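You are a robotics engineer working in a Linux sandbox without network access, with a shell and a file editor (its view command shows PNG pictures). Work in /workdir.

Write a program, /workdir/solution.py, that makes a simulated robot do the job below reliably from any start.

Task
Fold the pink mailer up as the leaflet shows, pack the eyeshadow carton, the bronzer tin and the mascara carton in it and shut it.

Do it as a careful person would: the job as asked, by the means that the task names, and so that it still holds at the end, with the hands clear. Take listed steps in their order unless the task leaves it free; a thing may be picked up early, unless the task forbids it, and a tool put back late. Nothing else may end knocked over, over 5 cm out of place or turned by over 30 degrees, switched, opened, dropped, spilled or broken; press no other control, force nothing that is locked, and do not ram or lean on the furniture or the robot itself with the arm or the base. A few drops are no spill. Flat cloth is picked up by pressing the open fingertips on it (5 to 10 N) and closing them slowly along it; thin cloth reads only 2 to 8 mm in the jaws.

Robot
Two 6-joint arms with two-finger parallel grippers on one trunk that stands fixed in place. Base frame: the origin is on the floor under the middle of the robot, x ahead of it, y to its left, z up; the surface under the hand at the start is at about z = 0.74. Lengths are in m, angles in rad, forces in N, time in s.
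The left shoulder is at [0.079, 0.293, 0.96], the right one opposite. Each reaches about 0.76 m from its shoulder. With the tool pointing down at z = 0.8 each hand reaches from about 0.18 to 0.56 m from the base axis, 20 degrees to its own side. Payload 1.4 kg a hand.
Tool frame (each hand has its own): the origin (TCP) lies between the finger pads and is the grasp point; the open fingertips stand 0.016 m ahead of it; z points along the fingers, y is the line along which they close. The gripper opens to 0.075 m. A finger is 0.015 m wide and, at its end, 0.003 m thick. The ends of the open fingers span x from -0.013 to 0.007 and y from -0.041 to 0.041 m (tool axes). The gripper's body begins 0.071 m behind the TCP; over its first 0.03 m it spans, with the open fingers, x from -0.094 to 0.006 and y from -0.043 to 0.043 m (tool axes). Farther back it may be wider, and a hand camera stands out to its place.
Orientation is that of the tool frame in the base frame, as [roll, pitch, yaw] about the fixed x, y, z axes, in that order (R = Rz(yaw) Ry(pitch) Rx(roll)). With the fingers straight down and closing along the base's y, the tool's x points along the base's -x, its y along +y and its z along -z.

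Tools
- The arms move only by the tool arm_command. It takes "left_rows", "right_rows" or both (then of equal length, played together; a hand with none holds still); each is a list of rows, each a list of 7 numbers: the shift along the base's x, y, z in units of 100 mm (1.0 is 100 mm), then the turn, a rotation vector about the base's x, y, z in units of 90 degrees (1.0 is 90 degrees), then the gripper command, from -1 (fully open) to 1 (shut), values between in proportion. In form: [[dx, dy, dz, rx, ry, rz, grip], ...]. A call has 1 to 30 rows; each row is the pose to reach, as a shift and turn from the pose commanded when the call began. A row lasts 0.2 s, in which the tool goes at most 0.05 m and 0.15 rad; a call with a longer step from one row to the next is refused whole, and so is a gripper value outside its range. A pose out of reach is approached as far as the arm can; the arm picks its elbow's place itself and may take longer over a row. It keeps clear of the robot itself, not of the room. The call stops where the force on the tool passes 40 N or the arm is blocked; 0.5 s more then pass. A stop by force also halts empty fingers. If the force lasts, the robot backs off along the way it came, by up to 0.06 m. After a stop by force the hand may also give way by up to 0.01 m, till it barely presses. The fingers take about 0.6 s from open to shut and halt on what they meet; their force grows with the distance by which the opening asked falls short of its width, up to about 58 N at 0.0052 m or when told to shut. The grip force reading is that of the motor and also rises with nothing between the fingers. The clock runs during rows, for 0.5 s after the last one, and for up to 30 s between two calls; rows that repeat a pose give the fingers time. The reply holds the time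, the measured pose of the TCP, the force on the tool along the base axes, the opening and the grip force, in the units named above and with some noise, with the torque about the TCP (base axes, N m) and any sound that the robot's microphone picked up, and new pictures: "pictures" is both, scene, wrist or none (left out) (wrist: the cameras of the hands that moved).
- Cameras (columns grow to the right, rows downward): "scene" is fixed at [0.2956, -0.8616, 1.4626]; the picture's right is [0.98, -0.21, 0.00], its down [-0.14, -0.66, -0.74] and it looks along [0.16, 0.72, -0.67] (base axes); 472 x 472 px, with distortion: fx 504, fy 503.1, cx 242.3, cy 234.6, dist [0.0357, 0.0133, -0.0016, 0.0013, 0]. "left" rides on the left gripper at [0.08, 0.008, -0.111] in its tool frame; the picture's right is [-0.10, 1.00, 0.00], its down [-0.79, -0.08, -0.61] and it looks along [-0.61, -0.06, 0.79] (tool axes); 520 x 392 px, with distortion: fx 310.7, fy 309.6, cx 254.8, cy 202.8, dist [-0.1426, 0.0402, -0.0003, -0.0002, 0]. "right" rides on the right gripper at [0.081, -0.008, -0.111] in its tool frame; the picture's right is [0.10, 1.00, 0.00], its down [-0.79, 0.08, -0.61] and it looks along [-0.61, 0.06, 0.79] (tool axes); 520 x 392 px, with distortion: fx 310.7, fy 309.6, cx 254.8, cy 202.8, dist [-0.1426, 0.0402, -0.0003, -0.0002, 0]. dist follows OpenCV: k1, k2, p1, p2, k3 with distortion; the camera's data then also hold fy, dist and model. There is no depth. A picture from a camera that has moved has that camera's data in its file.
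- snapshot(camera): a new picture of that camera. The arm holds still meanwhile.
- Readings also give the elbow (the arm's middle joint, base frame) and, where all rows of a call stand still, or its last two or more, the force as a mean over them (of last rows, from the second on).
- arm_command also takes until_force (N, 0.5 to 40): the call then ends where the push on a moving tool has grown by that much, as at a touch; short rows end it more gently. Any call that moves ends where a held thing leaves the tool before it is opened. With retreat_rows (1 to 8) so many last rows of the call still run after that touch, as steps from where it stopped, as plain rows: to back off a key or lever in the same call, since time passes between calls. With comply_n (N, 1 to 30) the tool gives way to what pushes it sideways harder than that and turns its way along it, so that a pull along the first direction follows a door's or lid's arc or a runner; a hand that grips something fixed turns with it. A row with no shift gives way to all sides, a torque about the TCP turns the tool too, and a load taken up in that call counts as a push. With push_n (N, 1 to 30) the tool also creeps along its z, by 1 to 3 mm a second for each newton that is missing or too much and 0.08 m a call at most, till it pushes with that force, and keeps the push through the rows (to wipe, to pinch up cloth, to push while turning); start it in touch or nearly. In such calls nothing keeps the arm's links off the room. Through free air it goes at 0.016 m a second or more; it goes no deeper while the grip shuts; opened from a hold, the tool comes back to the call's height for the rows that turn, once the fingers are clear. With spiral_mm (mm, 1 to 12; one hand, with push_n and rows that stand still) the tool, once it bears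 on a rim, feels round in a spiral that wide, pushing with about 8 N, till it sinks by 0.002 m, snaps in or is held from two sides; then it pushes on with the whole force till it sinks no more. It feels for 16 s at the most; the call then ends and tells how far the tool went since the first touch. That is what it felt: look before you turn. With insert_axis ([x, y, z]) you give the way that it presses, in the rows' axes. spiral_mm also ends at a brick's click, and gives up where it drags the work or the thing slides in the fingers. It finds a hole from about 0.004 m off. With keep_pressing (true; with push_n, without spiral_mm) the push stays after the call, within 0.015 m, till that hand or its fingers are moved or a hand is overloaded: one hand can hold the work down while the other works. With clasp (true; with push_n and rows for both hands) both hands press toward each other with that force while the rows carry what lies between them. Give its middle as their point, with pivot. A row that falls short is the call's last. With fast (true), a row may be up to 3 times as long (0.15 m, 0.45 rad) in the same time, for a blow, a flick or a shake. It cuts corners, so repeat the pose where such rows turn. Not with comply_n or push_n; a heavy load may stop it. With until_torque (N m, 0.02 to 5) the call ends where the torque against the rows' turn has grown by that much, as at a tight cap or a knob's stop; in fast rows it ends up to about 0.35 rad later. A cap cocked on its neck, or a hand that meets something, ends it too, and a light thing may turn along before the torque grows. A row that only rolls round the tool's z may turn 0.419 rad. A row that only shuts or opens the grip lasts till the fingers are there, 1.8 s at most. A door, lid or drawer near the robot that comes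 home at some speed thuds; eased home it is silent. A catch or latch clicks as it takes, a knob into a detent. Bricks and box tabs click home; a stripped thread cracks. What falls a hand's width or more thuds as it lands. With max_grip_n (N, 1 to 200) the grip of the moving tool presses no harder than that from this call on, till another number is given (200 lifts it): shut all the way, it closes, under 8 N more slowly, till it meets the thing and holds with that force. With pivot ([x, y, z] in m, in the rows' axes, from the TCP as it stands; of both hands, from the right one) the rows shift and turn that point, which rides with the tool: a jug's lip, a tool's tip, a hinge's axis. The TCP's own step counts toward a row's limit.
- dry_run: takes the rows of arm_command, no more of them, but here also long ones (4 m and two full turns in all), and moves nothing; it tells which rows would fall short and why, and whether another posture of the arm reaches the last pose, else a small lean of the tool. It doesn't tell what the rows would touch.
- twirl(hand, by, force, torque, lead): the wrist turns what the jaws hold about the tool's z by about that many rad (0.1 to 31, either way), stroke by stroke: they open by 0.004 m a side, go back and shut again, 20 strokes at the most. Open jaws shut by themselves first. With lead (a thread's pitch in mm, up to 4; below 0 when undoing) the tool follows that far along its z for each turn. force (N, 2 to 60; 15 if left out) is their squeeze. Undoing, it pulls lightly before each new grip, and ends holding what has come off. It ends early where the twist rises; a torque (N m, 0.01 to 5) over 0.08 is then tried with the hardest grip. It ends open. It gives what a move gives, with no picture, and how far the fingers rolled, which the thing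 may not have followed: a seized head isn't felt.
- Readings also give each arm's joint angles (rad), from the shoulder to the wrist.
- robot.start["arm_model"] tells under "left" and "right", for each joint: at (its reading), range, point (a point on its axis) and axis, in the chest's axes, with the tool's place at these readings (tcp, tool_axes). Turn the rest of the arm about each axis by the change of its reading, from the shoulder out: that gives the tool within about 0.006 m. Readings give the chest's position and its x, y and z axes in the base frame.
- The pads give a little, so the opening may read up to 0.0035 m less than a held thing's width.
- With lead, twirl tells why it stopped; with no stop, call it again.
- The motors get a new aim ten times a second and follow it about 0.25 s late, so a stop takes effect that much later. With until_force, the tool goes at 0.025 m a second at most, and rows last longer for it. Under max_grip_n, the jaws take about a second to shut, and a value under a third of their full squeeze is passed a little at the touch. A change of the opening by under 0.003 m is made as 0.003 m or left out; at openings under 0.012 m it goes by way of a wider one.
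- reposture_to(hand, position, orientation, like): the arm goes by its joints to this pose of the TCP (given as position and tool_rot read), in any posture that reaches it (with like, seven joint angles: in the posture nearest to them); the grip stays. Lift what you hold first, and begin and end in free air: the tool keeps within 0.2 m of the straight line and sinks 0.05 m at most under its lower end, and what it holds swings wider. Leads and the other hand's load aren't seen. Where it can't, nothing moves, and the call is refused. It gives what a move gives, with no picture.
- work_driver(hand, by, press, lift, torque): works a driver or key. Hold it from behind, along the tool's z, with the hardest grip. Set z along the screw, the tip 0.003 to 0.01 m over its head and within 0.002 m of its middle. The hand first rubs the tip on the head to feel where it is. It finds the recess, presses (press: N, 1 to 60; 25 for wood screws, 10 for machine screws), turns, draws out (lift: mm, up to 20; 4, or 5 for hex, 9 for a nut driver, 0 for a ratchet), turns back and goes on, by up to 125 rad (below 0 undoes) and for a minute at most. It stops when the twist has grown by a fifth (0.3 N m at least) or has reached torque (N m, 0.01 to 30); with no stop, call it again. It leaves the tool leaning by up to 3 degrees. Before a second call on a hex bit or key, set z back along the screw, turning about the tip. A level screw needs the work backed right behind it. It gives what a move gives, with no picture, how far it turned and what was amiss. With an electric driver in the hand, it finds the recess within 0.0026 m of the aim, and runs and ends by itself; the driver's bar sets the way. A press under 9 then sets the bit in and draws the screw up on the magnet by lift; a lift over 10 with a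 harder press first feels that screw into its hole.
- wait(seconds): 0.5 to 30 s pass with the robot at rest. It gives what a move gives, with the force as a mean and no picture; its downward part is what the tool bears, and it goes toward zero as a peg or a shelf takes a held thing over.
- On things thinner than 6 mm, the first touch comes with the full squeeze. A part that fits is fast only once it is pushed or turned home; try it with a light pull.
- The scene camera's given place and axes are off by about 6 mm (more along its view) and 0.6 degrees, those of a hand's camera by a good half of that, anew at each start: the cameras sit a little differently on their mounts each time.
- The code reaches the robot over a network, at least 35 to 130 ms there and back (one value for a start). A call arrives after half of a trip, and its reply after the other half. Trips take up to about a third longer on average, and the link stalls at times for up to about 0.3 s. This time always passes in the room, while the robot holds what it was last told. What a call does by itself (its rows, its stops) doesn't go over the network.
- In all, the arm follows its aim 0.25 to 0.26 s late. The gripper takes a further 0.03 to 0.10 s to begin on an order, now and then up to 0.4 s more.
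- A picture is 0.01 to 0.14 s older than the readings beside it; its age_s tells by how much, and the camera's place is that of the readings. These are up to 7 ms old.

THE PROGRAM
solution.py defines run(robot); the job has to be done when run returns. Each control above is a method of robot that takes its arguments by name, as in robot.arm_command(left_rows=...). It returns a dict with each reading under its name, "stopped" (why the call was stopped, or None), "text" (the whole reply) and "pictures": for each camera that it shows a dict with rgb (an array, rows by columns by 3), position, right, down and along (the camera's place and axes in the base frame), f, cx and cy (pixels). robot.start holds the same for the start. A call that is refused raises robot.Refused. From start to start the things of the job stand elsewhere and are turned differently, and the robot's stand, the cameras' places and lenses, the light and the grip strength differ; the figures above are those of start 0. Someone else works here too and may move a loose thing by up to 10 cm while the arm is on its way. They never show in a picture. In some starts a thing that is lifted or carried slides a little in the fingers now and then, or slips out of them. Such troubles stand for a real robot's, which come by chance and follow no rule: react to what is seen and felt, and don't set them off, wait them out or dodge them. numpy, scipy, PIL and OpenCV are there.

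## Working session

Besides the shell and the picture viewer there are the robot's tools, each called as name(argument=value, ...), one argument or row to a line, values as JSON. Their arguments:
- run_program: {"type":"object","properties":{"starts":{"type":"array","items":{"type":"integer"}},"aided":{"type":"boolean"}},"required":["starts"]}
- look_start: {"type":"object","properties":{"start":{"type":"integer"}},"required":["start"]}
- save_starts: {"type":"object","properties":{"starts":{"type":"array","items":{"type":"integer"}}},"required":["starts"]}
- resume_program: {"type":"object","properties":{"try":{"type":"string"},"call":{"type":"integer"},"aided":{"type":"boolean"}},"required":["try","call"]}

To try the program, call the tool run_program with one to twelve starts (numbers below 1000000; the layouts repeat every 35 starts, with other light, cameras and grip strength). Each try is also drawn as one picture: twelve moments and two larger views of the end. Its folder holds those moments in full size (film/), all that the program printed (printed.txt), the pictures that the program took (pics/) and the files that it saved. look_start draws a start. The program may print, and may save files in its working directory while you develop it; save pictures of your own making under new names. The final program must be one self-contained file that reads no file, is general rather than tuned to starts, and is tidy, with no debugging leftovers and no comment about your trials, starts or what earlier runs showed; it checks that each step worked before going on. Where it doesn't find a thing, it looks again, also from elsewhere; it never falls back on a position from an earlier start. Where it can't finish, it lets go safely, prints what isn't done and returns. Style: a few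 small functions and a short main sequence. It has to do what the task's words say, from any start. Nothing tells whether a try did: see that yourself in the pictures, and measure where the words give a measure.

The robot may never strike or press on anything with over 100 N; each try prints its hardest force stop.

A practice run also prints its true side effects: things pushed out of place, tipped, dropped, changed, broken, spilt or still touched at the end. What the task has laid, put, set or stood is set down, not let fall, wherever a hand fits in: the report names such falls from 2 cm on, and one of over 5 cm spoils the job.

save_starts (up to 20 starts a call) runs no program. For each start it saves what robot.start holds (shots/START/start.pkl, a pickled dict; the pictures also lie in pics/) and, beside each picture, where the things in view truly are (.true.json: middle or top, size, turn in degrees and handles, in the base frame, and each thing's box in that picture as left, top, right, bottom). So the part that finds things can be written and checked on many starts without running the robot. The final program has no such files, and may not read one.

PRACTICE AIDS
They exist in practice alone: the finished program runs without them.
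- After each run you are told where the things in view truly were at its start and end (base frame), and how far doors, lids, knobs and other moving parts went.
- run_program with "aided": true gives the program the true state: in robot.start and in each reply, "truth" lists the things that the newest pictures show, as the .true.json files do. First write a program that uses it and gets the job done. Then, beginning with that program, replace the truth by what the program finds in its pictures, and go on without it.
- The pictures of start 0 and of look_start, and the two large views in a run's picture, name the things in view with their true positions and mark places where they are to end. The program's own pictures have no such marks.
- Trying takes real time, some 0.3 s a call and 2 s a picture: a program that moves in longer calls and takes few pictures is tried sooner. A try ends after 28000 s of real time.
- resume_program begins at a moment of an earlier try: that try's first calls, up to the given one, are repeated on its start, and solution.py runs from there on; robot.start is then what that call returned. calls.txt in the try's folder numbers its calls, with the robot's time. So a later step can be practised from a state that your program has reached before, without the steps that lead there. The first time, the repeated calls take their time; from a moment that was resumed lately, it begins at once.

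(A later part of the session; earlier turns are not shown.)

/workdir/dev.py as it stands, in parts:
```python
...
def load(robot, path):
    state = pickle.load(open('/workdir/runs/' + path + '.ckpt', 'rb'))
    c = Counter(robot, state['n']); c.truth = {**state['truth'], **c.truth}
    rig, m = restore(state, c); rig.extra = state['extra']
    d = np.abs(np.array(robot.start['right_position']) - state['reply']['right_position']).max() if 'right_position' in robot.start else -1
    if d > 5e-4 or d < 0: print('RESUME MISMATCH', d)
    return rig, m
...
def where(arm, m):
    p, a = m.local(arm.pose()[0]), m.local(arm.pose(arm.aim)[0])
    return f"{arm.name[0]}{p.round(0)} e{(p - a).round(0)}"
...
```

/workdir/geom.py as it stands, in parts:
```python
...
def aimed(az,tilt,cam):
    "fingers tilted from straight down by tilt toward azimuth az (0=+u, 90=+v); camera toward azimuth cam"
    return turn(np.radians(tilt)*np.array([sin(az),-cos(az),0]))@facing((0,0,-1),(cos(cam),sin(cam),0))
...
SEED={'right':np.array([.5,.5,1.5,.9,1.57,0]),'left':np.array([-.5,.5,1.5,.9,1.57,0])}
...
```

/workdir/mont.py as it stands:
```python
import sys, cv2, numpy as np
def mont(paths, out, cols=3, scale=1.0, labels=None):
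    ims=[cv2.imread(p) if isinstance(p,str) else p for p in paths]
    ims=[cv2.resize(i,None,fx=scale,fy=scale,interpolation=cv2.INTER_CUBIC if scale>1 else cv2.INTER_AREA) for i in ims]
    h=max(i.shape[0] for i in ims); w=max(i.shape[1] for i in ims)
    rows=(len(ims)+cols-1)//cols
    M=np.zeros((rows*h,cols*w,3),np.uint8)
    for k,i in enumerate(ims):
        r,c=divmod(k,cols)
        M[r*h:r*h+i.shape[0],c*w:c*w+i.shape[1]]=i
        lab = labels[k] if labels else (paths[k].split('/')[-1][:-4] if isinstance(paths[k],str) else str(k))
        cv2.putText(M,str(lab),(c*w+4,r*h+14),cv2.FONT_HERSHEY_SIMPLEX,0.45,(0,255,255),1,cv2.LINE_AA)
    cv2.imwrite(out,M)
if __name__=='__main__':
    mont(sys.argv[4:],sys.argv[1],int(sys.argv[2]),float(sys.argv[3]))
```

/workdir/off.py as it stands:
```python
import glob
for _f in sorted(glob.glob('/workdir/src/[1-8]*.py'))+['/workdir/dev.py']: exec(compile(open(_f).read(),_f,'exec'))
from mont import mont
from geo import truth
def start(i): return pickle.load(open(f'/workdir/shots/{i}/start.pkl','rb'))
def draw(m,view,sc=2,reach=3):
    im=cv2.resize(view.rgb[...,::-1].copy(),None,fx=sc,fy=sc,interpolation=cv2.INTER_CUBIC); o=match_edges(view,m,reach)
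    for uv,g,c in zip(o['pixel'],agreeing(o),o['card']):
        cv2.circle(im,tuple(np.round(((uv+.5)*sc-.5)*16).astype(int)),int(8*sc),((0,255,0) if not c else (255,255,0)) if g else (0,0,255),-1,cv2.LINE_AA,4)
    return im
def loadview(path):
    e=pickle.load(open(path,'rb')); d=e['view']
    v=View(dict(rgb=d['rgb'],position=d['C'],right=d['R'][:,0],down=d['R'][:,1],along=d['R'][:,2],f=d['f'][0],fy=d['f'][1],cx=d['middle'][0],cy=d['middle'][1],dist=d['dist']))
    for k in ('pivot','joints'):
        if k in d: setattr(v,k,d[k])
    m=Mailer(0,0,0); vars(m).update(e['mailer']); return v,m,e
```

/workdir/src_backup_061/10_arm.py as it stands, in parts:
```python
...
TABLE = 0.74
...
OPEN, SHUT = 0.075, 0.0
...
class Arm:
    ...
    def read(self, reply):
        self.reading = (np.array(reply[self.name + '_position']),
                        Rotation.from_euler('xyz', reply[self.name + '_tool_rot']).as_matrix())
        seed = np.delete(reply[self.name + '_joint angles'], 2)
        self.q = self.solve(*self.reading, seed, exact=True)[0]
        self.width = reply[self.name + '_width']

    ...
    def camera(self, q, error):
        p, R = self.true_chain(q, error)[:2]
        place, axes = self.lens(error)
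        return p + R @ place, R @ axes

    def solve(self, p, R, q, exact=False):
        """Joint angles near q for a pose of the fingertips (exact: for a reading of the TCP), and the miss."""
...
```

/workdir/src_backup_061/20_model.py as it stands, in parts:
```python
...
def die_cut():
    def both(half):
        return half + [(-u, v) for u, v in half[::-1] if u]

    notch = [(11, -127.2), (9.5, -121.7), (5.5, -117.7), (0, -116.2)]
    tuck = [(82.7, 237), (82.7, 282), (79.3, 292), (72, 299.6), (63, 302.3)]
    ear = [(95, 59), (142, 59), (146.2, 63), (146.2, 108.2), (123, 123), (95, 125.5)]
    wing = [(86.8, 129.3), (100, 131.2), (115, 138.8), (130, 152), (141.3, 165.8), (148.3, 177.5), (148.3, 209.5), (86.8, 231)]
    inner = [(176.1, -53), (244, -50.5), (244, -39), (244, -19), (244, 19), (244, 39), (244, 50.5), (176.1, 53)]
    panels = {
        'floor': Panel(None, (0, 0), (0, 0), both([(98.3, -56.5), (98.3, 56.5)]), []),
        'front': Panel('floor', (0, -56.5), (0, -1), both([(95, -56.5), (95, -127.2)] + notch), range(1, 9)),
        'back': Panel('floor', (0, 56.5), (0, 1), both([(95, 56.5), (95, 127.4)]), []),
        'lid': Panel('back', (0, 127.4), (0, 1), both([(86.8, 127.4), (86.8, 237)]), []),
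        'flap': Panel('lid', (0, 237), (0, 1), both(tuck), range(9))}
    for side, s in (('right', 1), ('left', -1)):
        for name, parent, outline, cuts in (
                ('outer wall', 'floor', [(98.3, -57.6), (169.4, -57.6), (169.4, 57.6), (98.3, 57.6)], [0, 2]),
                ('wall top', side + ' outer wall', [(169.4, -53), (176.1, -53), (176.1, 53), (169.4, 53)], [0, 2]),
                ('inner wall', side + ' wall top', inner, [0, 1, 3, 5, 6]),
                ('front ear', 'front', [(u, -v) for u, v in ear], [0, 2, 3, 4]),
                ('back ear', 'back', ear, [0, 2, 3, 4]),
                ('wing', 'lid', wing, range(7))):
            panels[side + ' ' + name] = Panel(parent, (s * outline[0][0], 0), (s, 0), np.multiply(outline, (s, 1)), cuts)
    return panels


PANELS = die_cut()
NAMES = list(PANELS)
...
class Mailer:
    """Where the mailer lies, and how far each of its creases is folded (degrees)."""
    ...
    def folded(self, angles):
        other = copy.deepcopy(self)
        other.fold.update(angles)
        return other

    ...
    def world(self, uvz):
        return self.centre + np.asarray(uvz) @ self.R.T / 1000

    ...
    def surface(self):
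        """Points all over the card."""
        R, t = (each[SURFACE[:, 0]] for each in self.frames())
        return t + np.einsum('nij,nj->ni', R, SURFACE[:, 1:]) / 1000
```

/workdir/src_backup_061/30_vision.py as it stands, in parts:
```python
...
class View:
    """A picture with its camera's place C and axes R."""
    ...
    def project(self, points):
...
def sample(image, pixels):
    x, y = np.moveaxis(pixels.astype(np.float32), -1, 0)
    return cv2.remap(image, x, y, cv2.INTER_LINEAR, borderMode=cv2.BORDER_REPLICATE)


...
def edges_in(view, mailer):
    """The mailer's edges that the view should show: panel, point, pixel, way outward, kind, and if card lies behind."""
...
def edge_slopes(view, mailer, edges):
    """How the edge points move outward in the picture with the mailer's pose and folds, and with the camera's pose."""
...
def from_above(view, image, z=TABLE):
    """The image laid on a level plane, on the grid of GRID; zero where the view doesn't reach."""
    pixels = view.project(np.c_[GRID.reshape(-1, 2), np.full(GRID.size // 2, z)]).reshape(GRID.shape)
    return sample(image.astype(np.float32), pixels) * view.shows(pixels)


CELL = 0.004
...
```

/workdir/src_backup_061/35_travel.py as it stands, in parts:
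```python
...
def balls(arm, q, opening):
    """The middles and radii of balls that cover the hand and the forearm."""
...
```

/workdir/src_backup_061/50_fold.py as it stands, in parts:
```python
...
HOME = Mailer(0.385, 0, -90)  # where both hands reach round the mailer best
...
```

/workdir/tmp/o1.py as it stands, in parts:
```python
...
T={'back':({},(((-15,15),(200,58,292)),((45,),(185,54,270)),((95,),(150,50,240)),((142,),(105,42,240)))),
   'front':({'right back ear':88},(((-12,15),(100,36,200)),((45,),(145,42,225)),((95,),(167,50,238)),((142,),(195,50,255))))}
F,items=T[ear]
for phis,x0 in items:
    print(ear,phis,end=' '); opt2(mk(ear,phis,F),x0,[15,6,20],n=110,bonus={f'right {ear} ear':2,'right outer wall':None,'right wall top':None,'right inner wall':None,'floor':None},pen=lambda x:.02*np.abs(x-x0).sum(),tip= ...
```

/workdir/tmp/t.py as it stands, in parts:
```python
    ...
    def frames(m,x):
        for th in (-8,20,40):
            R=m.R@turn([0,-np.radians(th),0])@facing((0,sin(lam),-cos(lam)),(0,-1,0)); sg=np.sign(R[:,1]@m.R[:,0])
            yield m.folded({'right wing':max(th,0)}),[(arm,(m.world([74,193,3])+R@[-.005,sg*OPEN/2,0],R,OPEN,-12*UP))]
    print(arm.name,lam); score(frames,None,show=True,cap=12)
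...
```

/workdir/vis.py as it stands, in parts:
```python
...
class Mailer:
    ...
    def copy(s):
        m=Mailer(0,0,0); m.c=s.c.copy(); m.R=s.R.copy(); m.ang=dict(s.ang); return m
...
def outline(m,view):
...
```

```bash
cd /workdir; cat geo.py | head -30; python3 - <<'EOF'
exec(open('off.py').read())
import json,glob
names=set()
for i in range(35):
    T={}
    for f in glob.glob(f'shots/{i}/pics/*.true.json'):
        d=json.load(open(f)); d=d if isinstance(d,list) else d.get('things',d)
        for t in d: T[t['name']]=t
    names|={n for n in T if not n.startswith('pink mailer ')}
    def f(n):
        t=T.get(n); return '      -      ' if not t else f"{t['centre'][0]*1000:4.0f},{t['centre'][1]*1000:4.0f},{t.get('yaw',0):4.0f}"
    s=start(i)['pictures']['scene']
    print(f'{i:2d}',' | '.join(f(n) for n in ('pink mailer','eyeshadow carton','bronzer tin','mascara carton','red t-shirt')),np.round(s['position'],2))
print(names)
EOF
```

```text
import json,pickle,numpy as np,collections
def truth(i):
    T={}
    for c in ['scene','left','right']:
        for t in json.load(open(f'/workdir/shots/{i}/pics/000_{c}.true.json'))['things']:
            T[t['name']]=t
    return T
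if __name__=='__main__':
    acc=collections.defaultdict(list)
    for i in range(35):
        T=truth(i); m=T['pink mailer']; c=np.array(m['centre']); a=np.radians(m['yaw'])
        R=np.array([[np.cos(a),np.sin(a),0],[-np.sin(a),np.cos(a),0],[0,0,1]])
        for n,t in T.items():
            if 'pivot' in t:
                acc[n+' piv'].append(R@(np.array(t['pivot'])-c)); acc[n+' cen'].append(R@(np.array(t['centre'])-c))
                if 'handles' in t: acc[n+' han'].append(R@(np.array(t['handles'][0])-c))
    for k in sorted(acc): print(k[12:],len(acc[k]),(np.mean(acc[k],0)*1000).round(1))
 0  478, -37,-151 |  379, 263,  55 |  537, 270,   6 |  432,-478, 160 |       -       [ 0.3  -0.86  1.46]
 1  399,  72,-122 |  328, 341, -81 |  516, 394,-129 |  434,-413,  70 |       -       [0.4  0.63 1.64]
 2  412,  -9,-116 |  324, 308,  45 |  429, 309, 126 |  431,-353,-179 |       -       [ 0.06 -0.72  1.36]
 3  345, -35, -63 |  272, 340,  72 |  422, 288,  -6 |  430,-327,  34 |       -       [0.29 0.73 1.52]
 4  365, 172,-123 |  357, 506,  74 |  507, 459, 153 |  415,-259, 117 |       -       [0.14 0.9  1.45]
 5  442, -18, -83 |  399, 402,  70 |  559, 346, 148 |  457,-338,  53 |       -       [0.43 0.79 1.51]
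 6  288, -96, -86 |  281, 271,  91 |  402, 280, 133 |  337,-458,-115 |       -       [0.12 1.27 1.95]
 7  378,-119,-127 |  341, 176, -56 |  480, 230,  20 |  385,-444,-122 |       -       [0.5  0.63 1.49]
 8  314,  37, -81 |  369, 340, -91 |  514, 428, 117 |  369,-313,  67 |       -       [-0.01  1.    1.63]
 9  428, -28, -68 |  478, 372,-162 |  603, 346, -40 |  531,-422, 132 |       -       [0.3  0.53 1.72]
10  299, -30, -59 |  251, 263,-176 |  416, 258, -20 |  306,-363, 117 |       -       [0.17 1.06 1.59]
11  401,-114, -86 |  440, 213, -69 |  569, 196, 148 |  445,-450, -27 |       -       [0.28 0.59 1.62]
12  461,  94,-121 |  432, 375, 144 |  587, 409,  60 |  447,-389,-178 |       -       [ 0.51 -0.78  1.54]
13  351, 120,-104 |  289, 372,-175 |  513, 337, 104 |  424,-390,-120 |       -       [0.1  0.96 1.78]
14  406, -66,-113 |  395, 235, 113 |  526, 260,-127 |  403,-422, 177 |       -       [0.36 0.6  1.56]
15  317, -14,-154 |  249, 218, -65 |  459, 250, 127 |  346,-503,-103 |       -       [ 0.22 -0.88  1.47]
16  329, -28, -77 |  259, 306, 174 |  431, 300, 150 |  296,-439,-146 |       -       [0.04 0.66 1.55]
17  400, -43, -40 |  323, 347,-128 |  489, 441,  24 |  379,-386,   5 |       -       [0.52 0.89 1.37]
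18  393, -15,-125 |  398, 263,  -1 |  447, 346,-174 |  446,-471, 149 |       -       [0.41 0.54 1.6 ]
19  379, -35, -87 |  289, 272,  73 |  400, 297, -75 |  331,-357, -54 |       -       [0.01 1.01 1.56]
20  342,  80,-115 |  313, 439,  -1 |  427, 421, -91 |  341,-335, -85 |       -       [-0.15  1.14  2.17]
21  437, -51, -79 |  389, 293,  50 |  595, 341, 114 |  472,-388, 128 |       -       [0.36 0.59 1.66]
22  444,  65,-110 |  322, 368, -49 |  455, 416,-105 |  483,-387, 154 |       -       [0.18 1.06 1.69]
23  367, -64, -76 |  366, 249,  85 |  454, 273, -16 |  457,-407,  -5 |       -       [0.11 0.94 2.23]
24  324, -85, -91 |  242, 227, 122 |  369, 342, -96 |  388,-487, 164 |       -       [ 0.04 -0.76  1.48]
25  286, -59, -74 |  325, 337, -82 |  464, 262,   4 |  375,-383, -95 |       -       [0.2  0.65 1.52]
26  420, -42, -83 |  372, 285, 143 |  541, 314,-142 |  529,-412, 117 |       -       [ 0.13 -1.04  1.64]
27  319,  83,-117 |  319, 452, 143 |  367, 349,   9 |  358,-285,-126 |       -       [0.31 0.74 1.62]
28  436,  51, -71 |  464, 358,-176 |  614, 320, -93 |  455,-322,-159 |       -       [ 0.29 -0.57  1.6 ]
29  442, -48, -75 |  474, 254,  11 |  592, 225, -47 |  474,-431,  -8 |       -       [ 0.32 -0.73  1.54]
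30  421, -61, -76 |  419, 302, 112 |  551, 279,  45 |  447,-416,  12 |       -       [0.36 0.91 1.79]
31  438,-150,-103 |  371, 277, -73 |  547, 261, -26 |  435,-456, -31 |       -       [0.3  0.74 1.41]
32  354, -91,-111 |  350, 296,-134 |  448, 203, -80 |  411,-478,  83 |       -       [ 0.03 -0.84  1.37]
33  415,-119,-126 |  335, 229,-112 |  488, 346,  -6 |  398,-414, 123 |       -       [ 0.11 -0.7   1.47]
34  420,  22, -60 |  322, 326, 104 |  539, 376,  56 |  478,-352, 136 |       -       [ 0.27 -0.99  1.7 ]
{'bronzer tin', 'mascara carton', 'pink mailer', 'eyeshadow carton'}
```

```bash
cd /workdir; cat > t1.py <<'EOF'
exec(open('off.py').read())
ims=[]
for i in range(35):
    s=start(i); v=View(s['pictures']['scene'])
    im=np.stack([from_above(v,v.rgb[...,c]) for c in (2,1,0)],-1).astype(np.uint8)
    def px(p): return np.round((np.asarray(p)[...,:2]-(-0.1,-0.7))/CELL).astype(np.int32)
    im=np.ascontiguousarray(im)
    for p in PANELS.values(): cv2.polylines(im,[px(HOME.world(np.c_[p.outline,0*p.outline[:,0]]))],True,(0,255,0),1)
    im=np.ascontiguousarray(np.rot90(im[::1,30:],1)[:,::-1]); ims.append(im)
mont(ims[:20],'tmp/a.png',4,1.0); mont(ims[20:],'tmp/b.png',4,1.0,labels=list(range(20,35)))
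EOF
python3 t1.py
```

```text
(no output)
```

View /workdir/tmp/a.png

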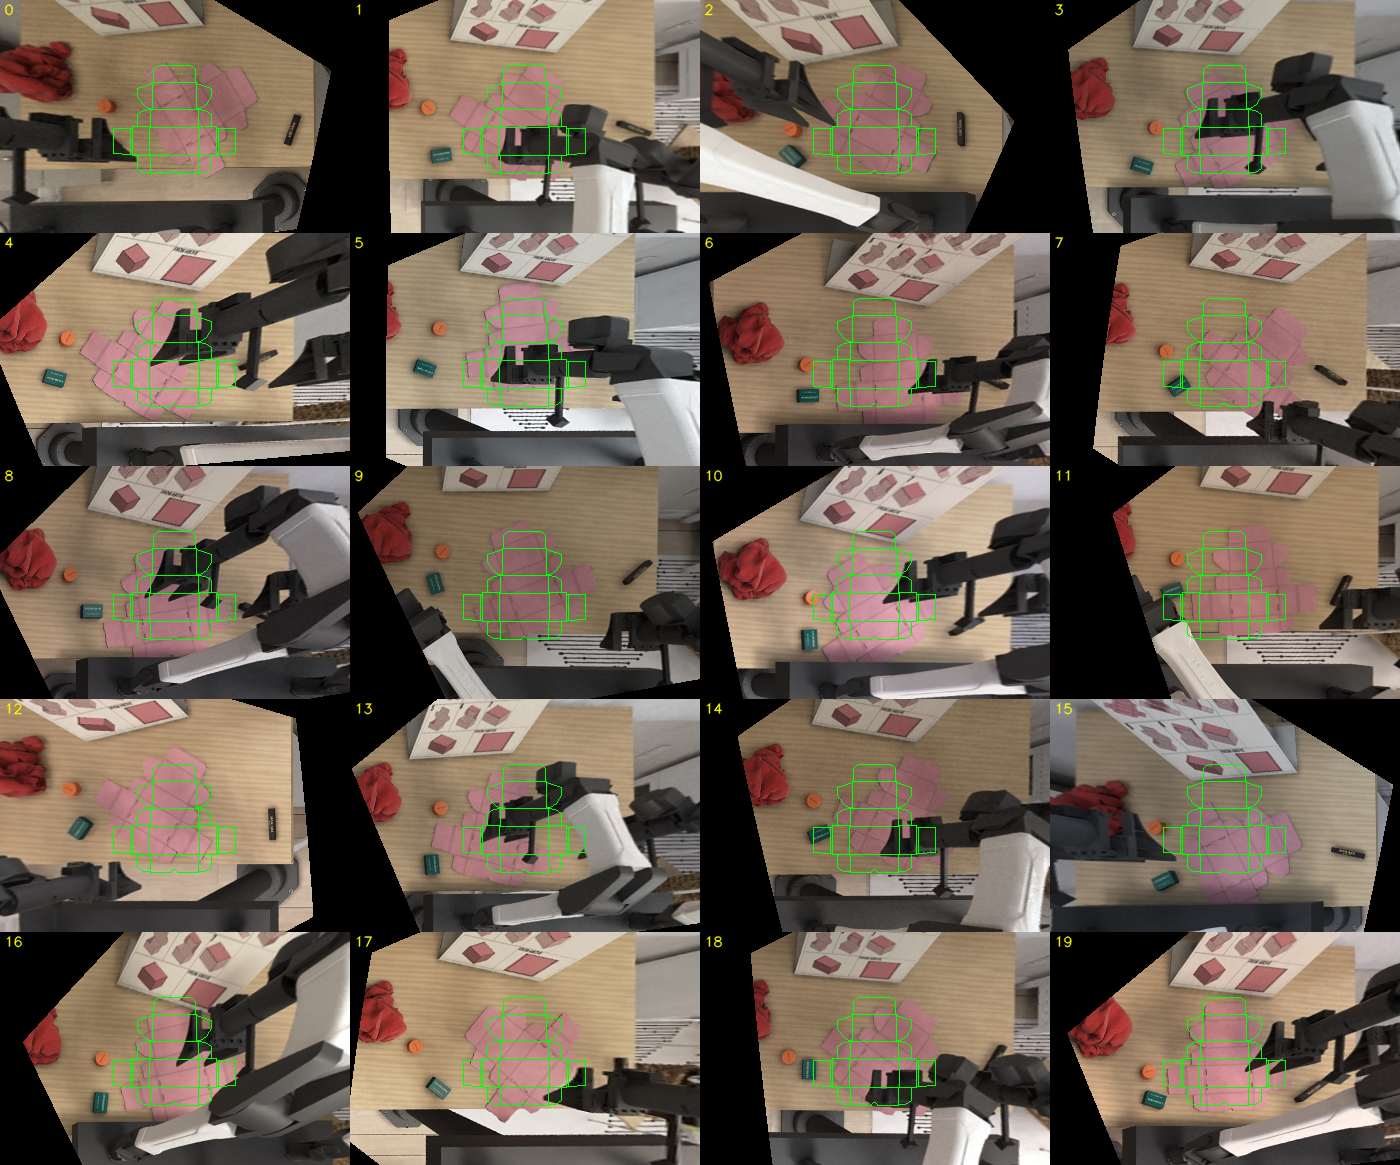

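```bash
cd /workdir; cat > t1.py <<'EOF'
exec(open('off.py').read())
ims=[]; L=[6,10,15,16,25,24,8,27]
G=np.stack(np.meshgrid(np.arange(.3,-.3,-.0018),np.arange(.82,.55,-.0018)),-1)[...,::-1]
for i in L:
    s=start(i); v=View(s['pictures']['scene'])
    px=v.project(np.c_[G.reshape(-1,2),np.full(G.size//2,TABLE)]).reshape(G.shape)
    im=np.ascontiguousarray(sample(v.rgb[...,::-1].copy(),px))
    for x in (.6,.65,.7,.75): r=int((.82-x)/.0018); im[r,::6]=(255,0,0); cv2.putText(im,str(x),(0,r),0,.35,(255,0,0))
    ims.append(im)
mont(ims,'tmp/a.png',4,1.0,labels=L)
a=cv2.imread('tmp/a.png'); b=np.hstack([cv2.imread(f'shots/{i}/pics/000_scene.png')[:330,:445] for i in (10,15,24)])
w=min(a.shape[1],b.shape[1]); cv2.imwrite('tmp/a.png',np.vstack([a[:,:w],b[:,:w]]))
EOF
python3 t1.py
```

```text
(no output)
```

View /workdir/tmp/a.png

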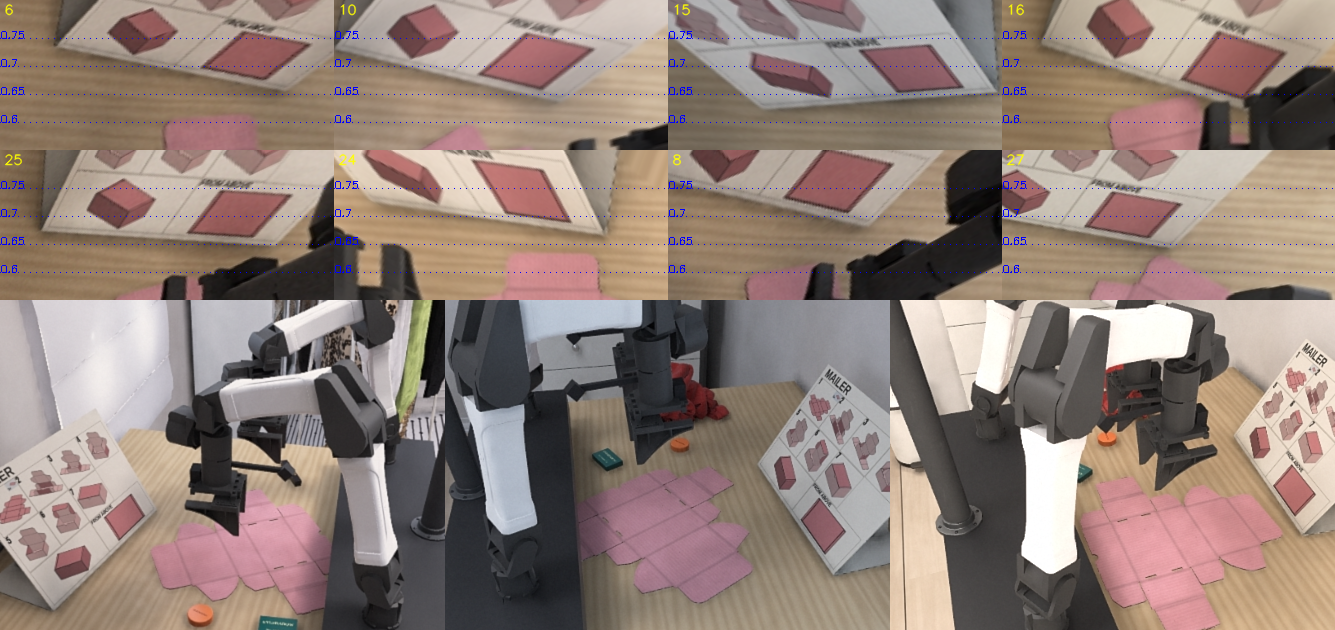

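```bash
cd /workdir; ls runs/027_start19 | head; cat runs/027_start19/printed.txt | head -40; grep -n "crack(" runs/027_start19/*.py runs/031_start19/*.py 2>/dev/null | head; ls *.py old* 2>/dev/null
```

```text
calls.txt
film
film.png
front.ckpt
pics
printed.txt
solution.py
view001.pkl
view002.pkl
view003.pkl
down r[ 33. -83.   0.] e[-2.  5. -1.] 0.386,-0.034,0.742 y-87.0 t0 
shut 59.7 r[ 34. -89.  -1.] e[-1. -1. -2.] 0.386,-0.034,0.742 y-87.0 t0 
16.5 w 59.7 r[ 35. -87.  14.] e[ 0. -9.  2.] 0.386,-0.034,0.741 y-87.0 t0 FW=20
33.0 w 59.7 r[ 35. -83.  25.] e[ 0. -7.  6.] 0.386,-0.034,0.741 y-87.0 t0 FW=36
dwelt 0.386,-0.034,0.741 y-87.0 t0 FW=36
== front 0.387,-0.034,0.742 y-87.0 t0 FW=13
down r[ 36. -87.  -0.] e[ 1. -1. -1.] 0.388,-0.033,0.742 y-87.0 t0 FW=13
shut 67.5 r[ 37. -89.  -0.] e[ 2. -3. -1.] 0.389,-0.033,0.742 y-87.0 t0 FW=14
16.5 w 65.7 r[ 38. -88.  12.] e[ 3. -7. -0.] 0.389,-0.033,0.741 y-87.0 t0 FW=34
33.0 w 65.4 r[ 38. -83.  22.] e[ 3. -7.  0.] 0.389,-0.033,0.741 y-87.0 t0 FW=50
dwelt 0.389,-0.033,0.741 y-87.0 t0 FW=50
== front 0.390,-0.033,0.742 y-87.0 t0 FW=26
front r[ 58. -95.  38.] e[3. 9. 2.] 0.391,-0.034,0.742 y-86.0 t0 FW=54
front r[ 57. -29.  41.] e[ 2. -3. -2.] 0.395,-0.035,0.741 y-84.0 t0 FW=121
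front r[ 56. -16.  30.] e[ 1. -3.  1.] 0.395,-0.035,0.741 y-84.0 t0 FW=142 LFE=-13 RFE=-13
dwelt r[ 56. -15.  29.] e[ 1. -1. -1.] 0.395,-0.035,0.741 y-84.0 t0 FW=144 LFE=-21 RFE=-21
== front 0.395,-0.035,0.741 y-84.0 t0 FW=86 LFE=-9 RFE=-9
[ckpt front call 65 t=186]
down r[118.  82.   2.] e[-1. -1.  1.] 0.390,-0.033,0.742 y-85.0 t0 FW=85 LFE=-9? RFE=-9
shut 61.8 r[118.  89.   1.] e[-1.  5. -0.] 0.390,-0.033,0.742 y-85.0 t0 FW=85 LFE=-9? RFE=-9
23.0 w 7.5 r[123.  47.   3.] e[  4. -27. -12.] 0.379,-0.037,0.742 y-87.0 t0 FW=85 LFE=-9? RFE=-9
Traceback (most recent call last):
  File "solution.py", line 881, in run
    crack(rig,a,m,'back',(119,123.3),aimed(0,0,180),46,6); m.fold['back']=20; cheat(rig,m,'ear',a); save(rig,m,'cracked')
    ~~~~~^^^^^^^^^^^^^^^^^^^^^^^^^^^^^^^^^^^^^^^^^^^^^^^^
  File "solution.py", line 687, in crack
    rig.move({arm: [goal(lean, -2, 0, 16, 2.5, width)]})
    ~~~~~~~~^^^^^^^^^^^^^^^^^^^^^^^^^^^^^^^^^^^^^^^^^^^^
  File "solution.py", line 212, in move
    self.play({arm: each[first:first + 30] for arm, each in rows.items()},
    ~~~~~~~~~^^^^^^^^^^^^^^^^^^^^^^^^^^^^^^^^^^^^^^^^^^^^^^^^^^^^^^^^^^^^^
  File "solution.py", line 230, in play
    raise Trouble(fault)
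<run_path>.Trouble: stopped in row 5 (right hand): the arm was blocked; the commanded pose is now the measured one
runs/027_start19/solution.py:668:def crack(rig, arm, mailer, name, edge, axes, sweep, dwell=0):
runs/027_start19/solution.py:878:        crack(rig,a,m,'front',(35,-127.2),aimed(0,0,0),33,5); m.fold['front']+=16; cheat(rig,m,'front',a)
runs/027_start19/solution.py:881:    crack(rig,a,m,'back',(119,123.3),aimed(0,0,180),46,6); m.fold['back']=20; cheat(rig,m,'ear',a); save(rig,m,'cracked')
runs/031_start19/solution.py:668:def crack(rig, arm, mailer, name, edge, axes, sweep, dwell=0):
cal1.py
cal2.py
cal3.py
dbg.py
dev.py
dry.py
exp.py
geo.py
geom.py
kin.py
lib.py
lib0.py
mont.py
off.py
rect.py
solution.py
st.py
sysid.py
t1.py
tips.py
top.py
vis.py
```

```bash
cd /workdir; sed -n 668,692p runs/027_start19/solution.py; sed -n 872,882p runs/027_start19/solution.py; echo; grep -n "shut\|> w" runs/03[012]_start19/printed.txt | head
```

```text
def crack(rig, arm, mailer, name, edge, axes, sweep, dwell=0):
    """Bends a panel up with one hand: one fingertip holds the card down behind the crease while the other lifts the edge."""
    panel, angle = PANELS[name], mailer.fold[name]
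    length = (np.r_[edge, 0] - panel.hinge) @ panel.out
    heel = np.r_[edge, CARD] + (length * cos(angle) - length - 75) * panel.out

    def goal(lean, out=0, up=0, press=0, drag=0, width=None):
        swing = turn(panel.axis * np.radians(lean))
        return place(mailer, heel + out * panel.out + up * UP + swing @ panel.out * (width or 75) / 2, swing @ axes,
                     SHUT if width else OPEN, -press * UP - drag * panel.out)

    rig.move({arm: [goal(-8, 4, 90)]}, step=None, max_grip_n=8)
    rig.move({arm: [goal(-8, 4, 16)]})
    rig.move({arm: [goal(-8, 4, 7.5), goal(-8, 4, 7.5, 1.5), goal(-8, -2, 7.5, 1.5, 2.5), goal(-2.3, -2, 0, 3, 2.5), goal(-3, -2, 0, 16, 2.5)]}, step=0.005)
    tr(rig, 'down ' + where(arm, mailer))
    rig.move({arm: [goal(-3, -2, 0, 16, 2.5, 75)]}, rest=5)
    width = arm.width * 1000
    tr(rig, f'shut {width:.1f} ' + where(arm, mailer))
    for lean in np.linspace(0, sweep, 3)[1:]:
        rig.move({arm: [goal(lean, -2, 0, 16, 2.5, width)]})
        tr(rig, f'{lean} w {arm.width * 1000:.1f} ' + where(arm, mailer))
    if dwell:
        rig.take(rig.robot.wait(seconds=dwell))
        tr(rig, 'dwelt')
    rig.move({arm: [goal(sweep / 2, press=8, width=width), goal(sweep / 2, press=8)]}, rest=2)
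    p,R,P,A=a.chain(a.q); J=np.cross(A,p+R@TIP-P); W=1/(a.FRICTION*a.STIFFNESS)
    return np.linalg.lstsq(J*W[:,None],(a.sent-a.q)/a.FRICTION,rcond=None)[0]
def run(robot):
    rig, m = load(robot, '011_start19/cal')
    L, a = rig.arms
    for k in range(3):
        crack(rig,a,m,'front',(35,-127.2),aimed(0,0,0),33,5); m.fold['front']+=16; cheat(rig,m,'front',a)
        if m.fold['front']>26: break
    fold_front(rig,m,150); m.fold['front']=88; cheat(rig,m,'front',a); park(rig,L,a); save(rig,m,"front")
    crack(rig,a,m,'back',(119,123.3),aimed(0,0,180),46,6); m.fold['back']=20; cheat(rig,m,'ear',a); save(rig,m,'cracked')
    fold_back(rig,m,150); m.fold['back']=88; cheat(rig,m,'back',a); save(rig,m,'back')

runs/030_start19/printed.txt:1:shut 74.4 r[118.  80.  -0.] e[-1. -5. -3.] > w 53.4 r[119.  65.  19.] e[ -0. -11.  -7.] 0.391,-0.034,0.742 y-86.0 t0 BW=3 FW=85 LFE=-9? RBE=1 RFE=-9
runs/031_start19/printed.txt:1:0 G7 P20: r[116.  89.   1.] e[-1. -1. -2.] shut w65.7 g9 B0 r[117.  89.   2.] e[-0. -1. -1.] | w30.9 g0 B0 || w17.1 g6 B0
runs/031_start19/printed.txt:2:0 G10 P20: r[115.  89.   1.] e[-2. -1. -2.] shut w70.8 g12 B0 r[116.  88.   1.] e[-1. -2. -2.] | w49.2 g0 B0 || w29.1 g6 B0
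runs/031_start19/printed.txt:3:0 G14 P20: r[115.  87.   0.] e[-2. -3. -3.] shut w71.4 g14 B0 r[115.  87.   1.] e[-2. -4. -2.] | w71.1 g13 B4 | w71.1 g11 B9 | w70.5 g10 B17 || w70.5 g9 B17
runs/031_start19/printed.txt:4:0 G20 P20: r[116.  88.   1.] e[-1. -2. -2.] shut w70.2 g16 B2 r[115.  88.   1.] e[-2. -2. -2.] | w70.2 g16 B7 | w68.1 g9 B12 | w63.3 g17 B19 || w63.3 g16 B19
runs/032_start19/printed.txt:2:shut 73.2 r[115.  88.   0.] e[-2. -2. -3.] > w 1.8 r[116.  57.   5.] e[ -1. -26. -20.] 0.396,-0.037,0.742 y-83.0 t0 FW=85 LFE=-9? RFE=-9
```

```bash
cd /workdir; cat > t1.py <<'EOF'
exec(open('geom.py').read())
pic=start(19)['pictures']['right']; V0=View(pic)
_,m0,e=loadview(sorted(glob.glob('runs/053_start19/view*.pkl'))[0]) if glob.glob('runs/053_start19/view*.pkl') else (0,0,0)
hand=cv2.dilate((V0.light<55).astype(np.uint8),np.ones((9,9)))
hand[:150]=0
cv2.imwrite('tmp/hand.png',np.hstack([hand*255,V0.light.astype(np.uint8)]))
E=[f'{s} {w} ear' for s in('right','left') for w in('front','back')]
walls=dict(front=86,back=88); ears={**walls,**dict.fromkeys(E,88)}
sides={**ears,**{f'{s} {w}':90 for s in('right','left') for w in('outer wall','wall top','inner wall')}}
wings={**sides,'right wing':87,'left wing':87}
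states=[(Mailer(.35,0,-110).folded({'front':20}),['front']),(Mailer(.35,0,-110).folded({'front':86}),['front']),(Mailer(.35,0,-110).folded(walls),['front','back','lid']),
 (Mailer(.38,0,-90).folded({**walls,'right back ear':88}),['front','back','lid',E[0],E[1]]),(Mailer(.415,0,-90).folded({**ears,'right outer wall':20}),['front','back','lid',E[0],E[1],'right outer wall']),
 (Mailer(.375,0,-90).folded(wings),['lid','right wing','flap']),(Mailer(.375,0,-90).folded({**wings,'flap':56}),['lid','right wing','flap']),(Mailer(.375,0,-90).folded({**wings,'flap':88,'lid':90}),['lid'])]
big=[Mailer(.415,0,-90).folded(walls),Mailer(.34,0,-110).folded(walls),Mailer(.375,.02,-90).folded({**walls,'right outer wall':70})]
tree=cKDTree(np.vstack([b.surface() for b in big]))
def ev(x,show=False):
    p=np.array([x[0],x[1],x[2]])/1000; R=aimed(x[3],x[4],x[5]); q,miss=RA.solve(p,R,SEED['right'])
    at,r=balls(RA,q,OPEN); room=(tree.query(at)[0]-r).min(); plat=(np.hypot(np.maximum(at[:,0]-.14,0),np.maximum(at[:,2]-.915,0))-r).min()
    lim=np.minimum(q-RA.range[:,0],RA.range[:,1]-q).min()
    v=copy.copy(V0); v.C,v.R=RA.camera(q,RA.error); v.pivot=v.C-.08*v.R[:,2]; tot=0
    for m,free in states:
        e=edges_in(v,m)
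        if len(e['panel'])<5: return -1e3
        ok=sample(hand,e['pixel'][None])[0]==0; A,B=edge_slopes(v,m,e); idx=[0,1,5]+[6+NAMES.index(n) for n in free]
        size=np.r_[.01,.01,.05,[.2]*len(free),[.001]*3,[.004]*3]; J=np.c_[A[:,idx],B]*size; w=ok*np.where(e['card'],.15,1)/4
        sd=np.sqrt(np.diag(np.linalg.inv(J.T@(J*w[:,None])+np.eye(len(size)))))*size
        sd=np.r_[sd[:2]*1000,np.degrees(sd[2:3+len(free)])]; tot-=np.log(sd+.4).sum()-np.log(max((w>.1).sum(),1))
        if show: print((w>.1).sum(),free,sd.round(1))
    if show: print('room',room,'plat',plat,'lim',lim,'miss',miss,q.round(2),v.C.round(3))
    return tot-miss*3000-max(.05-room,0)*1500-max(.04-plat,0)*1500-max(.15-lim,0)*100-max(at[:,1].max()+.06,0)*500
for x0 in ([320,-260,930,70,20,250],[400,-300,900,90,35,200],[280,-200,960,40,10,220]):
    rng=np.random.default_rng(0); x=np.array(x0,float); best=ev(x); s=1; sig=np.array([25,25,25,20,10,25])
    for i in range(250):
        y=x+s*sig*rng.normal(size=6)*(rng.random(6)<.6); f=ev(y)
        if f>best: x,best=y,f; s=min(s*1.3,1.5)
        else: s=max(s*.97,.2)
    print(x.round(),best); ev(x.round(),True)
EOF
time python3 t1.py
```

```text
[ 277. -177.  972.   35.   67.  294.] 30.77258285639716
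282 ['front'] [2.  1.4 0.2 1. ]
279 ['front'] [2.  1.5 0.2 0.4]
375 ['front', 'back', 'lid'] [2.1 1.4 0.2 0.4 0.5 0.6]
363 ['front', 'back', 'lid', 'right front ear', 'right back ear'] [2.  1.4 0.2 0.6 0.6 0.9 1.  2. ]
293 ['front', 'back', 'lid', 'right front ear', 'right back ear', 'right outer wall'] [2.  1.7 0.3 0.8 0.8 1.1 2.8 2.  1. ]
313 ['lid', 'right wing', 'flap'] [2.  1.4 0.3 0.5 1.9 1.3]
289 ['lid', 'right wing', 'flap'] [2.  1.4 0.3 0.5 1.9 0.7]
235 ['lid'] [2.1 1.4 0.3 0.7]
room 0.09757574307624806 plat 0.04394604725541044 lim 0.14808672542000378 miss 1.4925572492855945e-07 [ 0.85 -1.25  2.91  0.31  1.79 -1.28] [ 0.225 -0.311  1.018]
[ 312. -231.  904.   80.   17.  187.] 33.65534681002407
382 ['front'] [1.7 1.4 0.2 1. ]
395 ['front'] [1.7 1.4 0.2 0.3]
393 ['front', 'back', 'lid'] [1.9 1.4 0.2 0.3 0.4 0.5]
419 ['front', 'back', 'lid', 'right front ear', 'right back ear'] [1.8 1.4 0.2 0.5 0.6 0.9 1.  2. ]
381 ['front', 'back', 'lid', 'right front ear', 'right back ear', 'right outer wall'] [1.7 1.5 0.3 0.7 0.7 1.  2.7 2.1 0.3]
274 ['lid', 'right wing', 'flap'] [1.8 1.5 0.3 0.5 1.7 1.6]
259 ['lid', 'right wing', 'flap'] [1.8 1.5 0.3 0.5 1.8 0.8]
230 ['lid'] [1.9 1.5 0.3 0.6]
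room 0.05255749535028269 plat 0.10239924775973444 lim 0.555332292982725 miss 3.413786844124003e-06 [ 0.07  0.07  2.    0.98  1.28 -0.04] [ 0.229 -0.284  1.017]
[ 318. -176.  922.   39.   28.  231.] 33.97164463024002
395 ['front'] [1.7 1.3 0.2 0.9]
385 ['front'] [1.7 1.3 0.2 0.4]
377 ['front', 'back', 'lid'] [1.9 1.3 0.2 0.4 0.5 0.6]
395 ['front', 'back', 'lid', 'right front ear', 'right back ear'] [1.8 1.4 0.2 0.5 0.6 0.9 0.9 1.9]
367 ['front', 'back', 'lid', 'right front ear', 'right back ear', 'right outer wall'] [1.8 1.4 0.3 0.8 0.7 1.  2.5 1.9 0.3]
297 ['lid', 'right wing', 'flap'] [1.8 1.4 0.3 0.5 1.7 1.3]
297 ['lid', 'right wing', 'flap'] [1.8 1.4 0.3 0.4 1.7 0.6]
227 ['lid'] [1.9 1.4 0.3 0.7]
room 0.05049090148057892 plat 0.08752326579065392 lim 0.8198611808106451 miss 1.1652382122525336e-05 [ 0.44 -0.24  2.23  0.66  1.46 -0.42] [ 0.237 -0.274  0.999]
real	0m38.980s
user	0m38.878s
sys	0m0.167s
```

```bash
cd /workdir; for r in 038 040 043 051 053 057 059; do echo "--- $r"; sed -n '/^def run(robot)/,$p' runs/${r}_start19/solution.py; done; cat runs/043_start19/printed.txt | cut -c1-150 | head -40
```

```text
--- 038
def run(robot):
    rig, m = load(robot, '027_start19/front')
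    L, R = rig.arms
    cheat(rig,m,'start')
    fold_back(rig,m,149)
    park(rig,L,R)
    cheat(rig,m,'back'); save(rig,m,'back')
--- 040
def run(robot):
    rig, m = load(robot, '038_start19/back')
    L, R = rig.arms
    m.fold.update({'back':89,'left back ear':-13})
    carry(rig,L,m,Mailer(.38,0,-90),(0,0,20),lean=8)
    cheat(rig,m,'carried',L)
    for arm in (R,L):
        fold_ears(rig,arm,m)
        cheat(rig,copy.deepcopy(m),'ears',arm); park(rig,L,R); save(rig,m,'ears'+arm.name)
    cheat(rig,m)
--- 043
def run(robot):
    rig, m = load(robot, '040_start19/earsright')
    L, R = rig.arms
    m.fold.update({'back':72,'front':76,'left back ear':-17,'left front ear':-9}); m.centre[:2]=(.3765,-.0035); m.R=yawed(-90)
    fold_ears(rig,L,m,True)
    park(rig,L,R); cheat(rig,m); save(rig,m,'ears')
    fold_side(rig,R,m)
    park(rig,L,R); cheat(rig,m); save(rig,m,'sideR')
--- 051
def run(robot):
    rig, m = load(robot, '043_start19/ears')
    L, R = rig.arms
    items=true_items(rig); tin=items[1]
    pick(rig,L,m,tin); put(rig,L,m,tin,holding(L,m,tin,(.50,.34),180,SHUT)); park(rig,m); cheat(rig,m)
    for a in (R,L):
        raise_side(rig,a,m); park(rig,m); cheat(rig,m,'raised')
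    save(rig,m,'raised')
    for a in (L,R):
        lock_side(rig,a,m); park(rig,m); cheat(rig,m,'locked')
    save(rig,m,'locked')
    for it in true_items(rig):
        pack(rig,m,it); park(rig,m); cheat(rig,m,'packed'); t=rig.robot.truth[it.name]
        if 'centre' in t: print(m.local(t['centre']+OFFSET).round(),t['yaw']-m.yaw)
    save(rig,m,'packed')
--- 053
def run(robot):
    rig, m = load(robot, '051_start19/raised')
    L, R = rig.arms
    carry(rig,L,m,WIDE,(0,0,6)); park(rig,m); cheat(rig,m,'moved'); save(rig,m,'moved')
    for a in (L,R):
        lock_side(rig,a,m); park(rig,m); cheat(rig,m,'locked')
    save(rig,m,'locked')
    for it in true_items(rig):
        pack(rig,m,it); park(rig,m); cheat(rig,m,'packed'); t=rig.robot.truth[it.name]
        if 'centre' in t: print(m.local(t['centre']+OFFSET).round(),t['yaw']-m.yaw)
    save(rig,m,'packed')
--- 057
def run(robot):
    rig, m = load(robot, '053_start19/moved')
    L, R = rig.arms
    for a in (L,R):
        lock_side(rig,a,m); park(rig,m); cheat(rig,m,'locked')
    save(rig,m,'locked')
    for it in true_items(rig):
        pack(rig,m,it); park(rig,m); cheat(rig,m,'packed'); t=rig.robot.truth[it.name]
        if 'centre' in t: print(m.local(t['centre']+OFFSET).round(),t['yaw']-m.yaw)
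    save(rig,m,'packed')
--- 059
def run(robot):
    rig, m = load(robot, '057_start19/locked')
    L, R = rig.arms
    for a in rig.arms: rig.stand(a); a.forget_aim()
    carry(rig,L,m,Mailer(.375,0,-90),(0,0,6)); park(rig,m); cheat(rig,m,'moved'); save(rig,m,'moved')
    for a in (L,R):
        hold=hold_box(rig,a,m); tr(rig,f'hold {rig.other(a).width*1000:.1f} '+where(rig.other(a),m))
        fold_wing(rig,a,m,hold,148); cheat(rig,m,'wing',a)
        if a is L: leave_box(rig,R,hold); park(rig,m); cheat(rig,m)
    save(rig,m,'wings',hold=hold)
    crease_flap(rig,R,m,hold,104); cheat(rig,m,'flap',R); leave_box(rig,L,hold); park(rig,m); cheat(rig,m)
    save(rig,m,'flap')
    tuck_flap(rig,R,m); park(rig,m); cheat(rig,m,'tucked')
    save(rig,m,'tucked')
    press_lid(rig,R,m); park(rig,m); cheat(rig,m,'shut')
    rig.take(rig.robot.wait(seconds=20)); cheat(rig,m,'later')
left back ear 25 l[-133.   46.   14.] e[ 2. -2. -3.] @387,-4,2,-90,1 BW=72 FW=76 LBE=25 LFE=-9 RBE=93 RFE=95
left back ear 87 l[-97.  19.  28.] e[ 3. -4.  0.] LBE=90
left back ear 150 l[-60.  42.  24.] e[1. 2. 2.] BW=69 LBE=154
== ear LBE=92
left front ear 31 l[-129.  -42.   18.] e[ 2. -0.  1.] @389,-3,1,-90,0 FW=80 LFE=26
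left front ear 90 l[-99. -21.  24.] e[-1. -0. -1.] LFE=91
left front ear 150 l[-62. -37.  20.] e[-0.  1. -1.] FW=76 LFE=159
== ear LFE=95
upright front l[-58. -55.  55.] e[-3.  3. -0.] @392,-3,1,-91,0 FW=92
IK left 5mm 2deg [0.533 0.149 0.943] [-0.02  1.25  0.28  1.51  0.54  0.1 ]
upright back l[-61.  52. 197.] e[ 1.  1. -2.] BW=92 FW=86 lid=3
IK left 5mm 2deg [0.533 0.149 0.943] [-0.02  1.25  0.28  1.51  0.54  0.1 ]
==  lid=1
[ckpt ears call 150 t=398]
pinched 1.5 l[ 32. -46.  50.] e[ 8. 13.  3.] @443,-157,0,-74,0 FW=84 lid=83 TF=-47
lifted l[ 30. -68.  85.] e[4. 8. 3.] @403,-144,8,-75,5 lid=66 RLW=13 ROW=5 TF=-30
== propped @414,-127,0,-81,0 FW=78 RFE=109 RLW=-5 ROW=0 TF=-26
Traceback (most recent call last):
  File "solution.py", line 1024, in run
    fold_side(rig,R,m)
    ~~~~~~~~~^^^^^^^^^
  File "solution.py", line 906, in fold_side
    rig.move({arm: path, holder: bracing(hold, path)}, pictures='both')
    ~~~~~~~~^^^^^^^^^^^^^^^^^^^^^^^^^^^^^^^^^^^^^^^^^^^^^^^^^^^^^^^^^^^
  File "solution.py", line 205, in move
    for knots in zip(*(arm.way_to(goal, count) for arm, goal in goals.items())):
                 ~~~^^^^^^^^^^^^^^^^^^^^^^^^^^^^^^^^^^^^^^^^^^^^^^^^^^^^^^^^^^^
  File "solution.py", line 205, in <genexpr>
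    for knots in zip(*(arm.way_to(goal, count) for arm, goal in goals.items())):
                       ~~~~~~~~~~^^^^^^^^^^^^^
  File "solution.py", line 999, in way_checked
    out = _way(self, goal, count); p, R = self.pose(self.aim); e = np.linalg.norm(p - goal.p); an = np.degrees(np.linalg.norm(turn_of(R @ goal.R.T)))
  File "solution.py", line 167, in way_to
    raise Trouble(f"a pose is out of the {self.name} arm's reach")
<run_path>.Trouble: a pose is out of the right arm's reach
```

```bash
cd /workdir; cat > t1.py <<'EOF'
exec(open('off.py').read())
import json,collections
acc=collections.defaultdict(list); crops=collections.defaultdict(list)
for i in range(35):
    s=start(i)
    for c in ('left','right'):
        v=View(s['pictures'][c]); L=np.log(cv2.GaussianBlur(v.rgb.astype(np.float32),(0,0),.7)+4)
        F=np.dstack([L[...,0]-L[...,1],L[...,1]-L[...,2],v.light])
        tab=(v.light>70)&(np.abs(v.pink)<.08); acc['table'].append(np.median(F[tab],0))
        for t in json.load(open(f'shots/{i}/pics/000_{c}.true.json'))['things']:
            if t['name'].startswith('pink'): continue
            key=[k for k in t if 'box' in k][0]; l,tp,r,b=np.array(t[key]).astype(int)
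            if l>2 and tp>2 and r<517 and b<389:
                w,h=r-l,b-tp; x,y=(l+r)//2,(tp+b)//2; acc[t['name']].append(np.median(F[y-h//7:y+h//7+1,x-w//7:x+w//7+1].reshape(-1,3),0))
                crops[t['name']].append(cv2.resize(v.rgb[max(tp-8,0):b+8,max(l-8,0):r+8,::-1],(110,110)))
for k,a in acc.items(): print(k,len(a)); print(np.percentile(a,[0,10,50,90,100],axis=0).T.round(2))
mont([c for k in crops for c in crops[k][:12]],'tmp/a.png',12,labels=['']*99)
EOF
python3 t1.py
```

```text
Traceback (most recent call last):
  File "/workdir/t1.py", line 12, in <module>
    key=[k for k in t if 'box' in k][0]; l,tp,r,b=np.array(t[key]).astype(int)
        ~~~~~~~~~~~~~~~~~~~~~~~~~~~~^^^
IndexError: list index out of range
```

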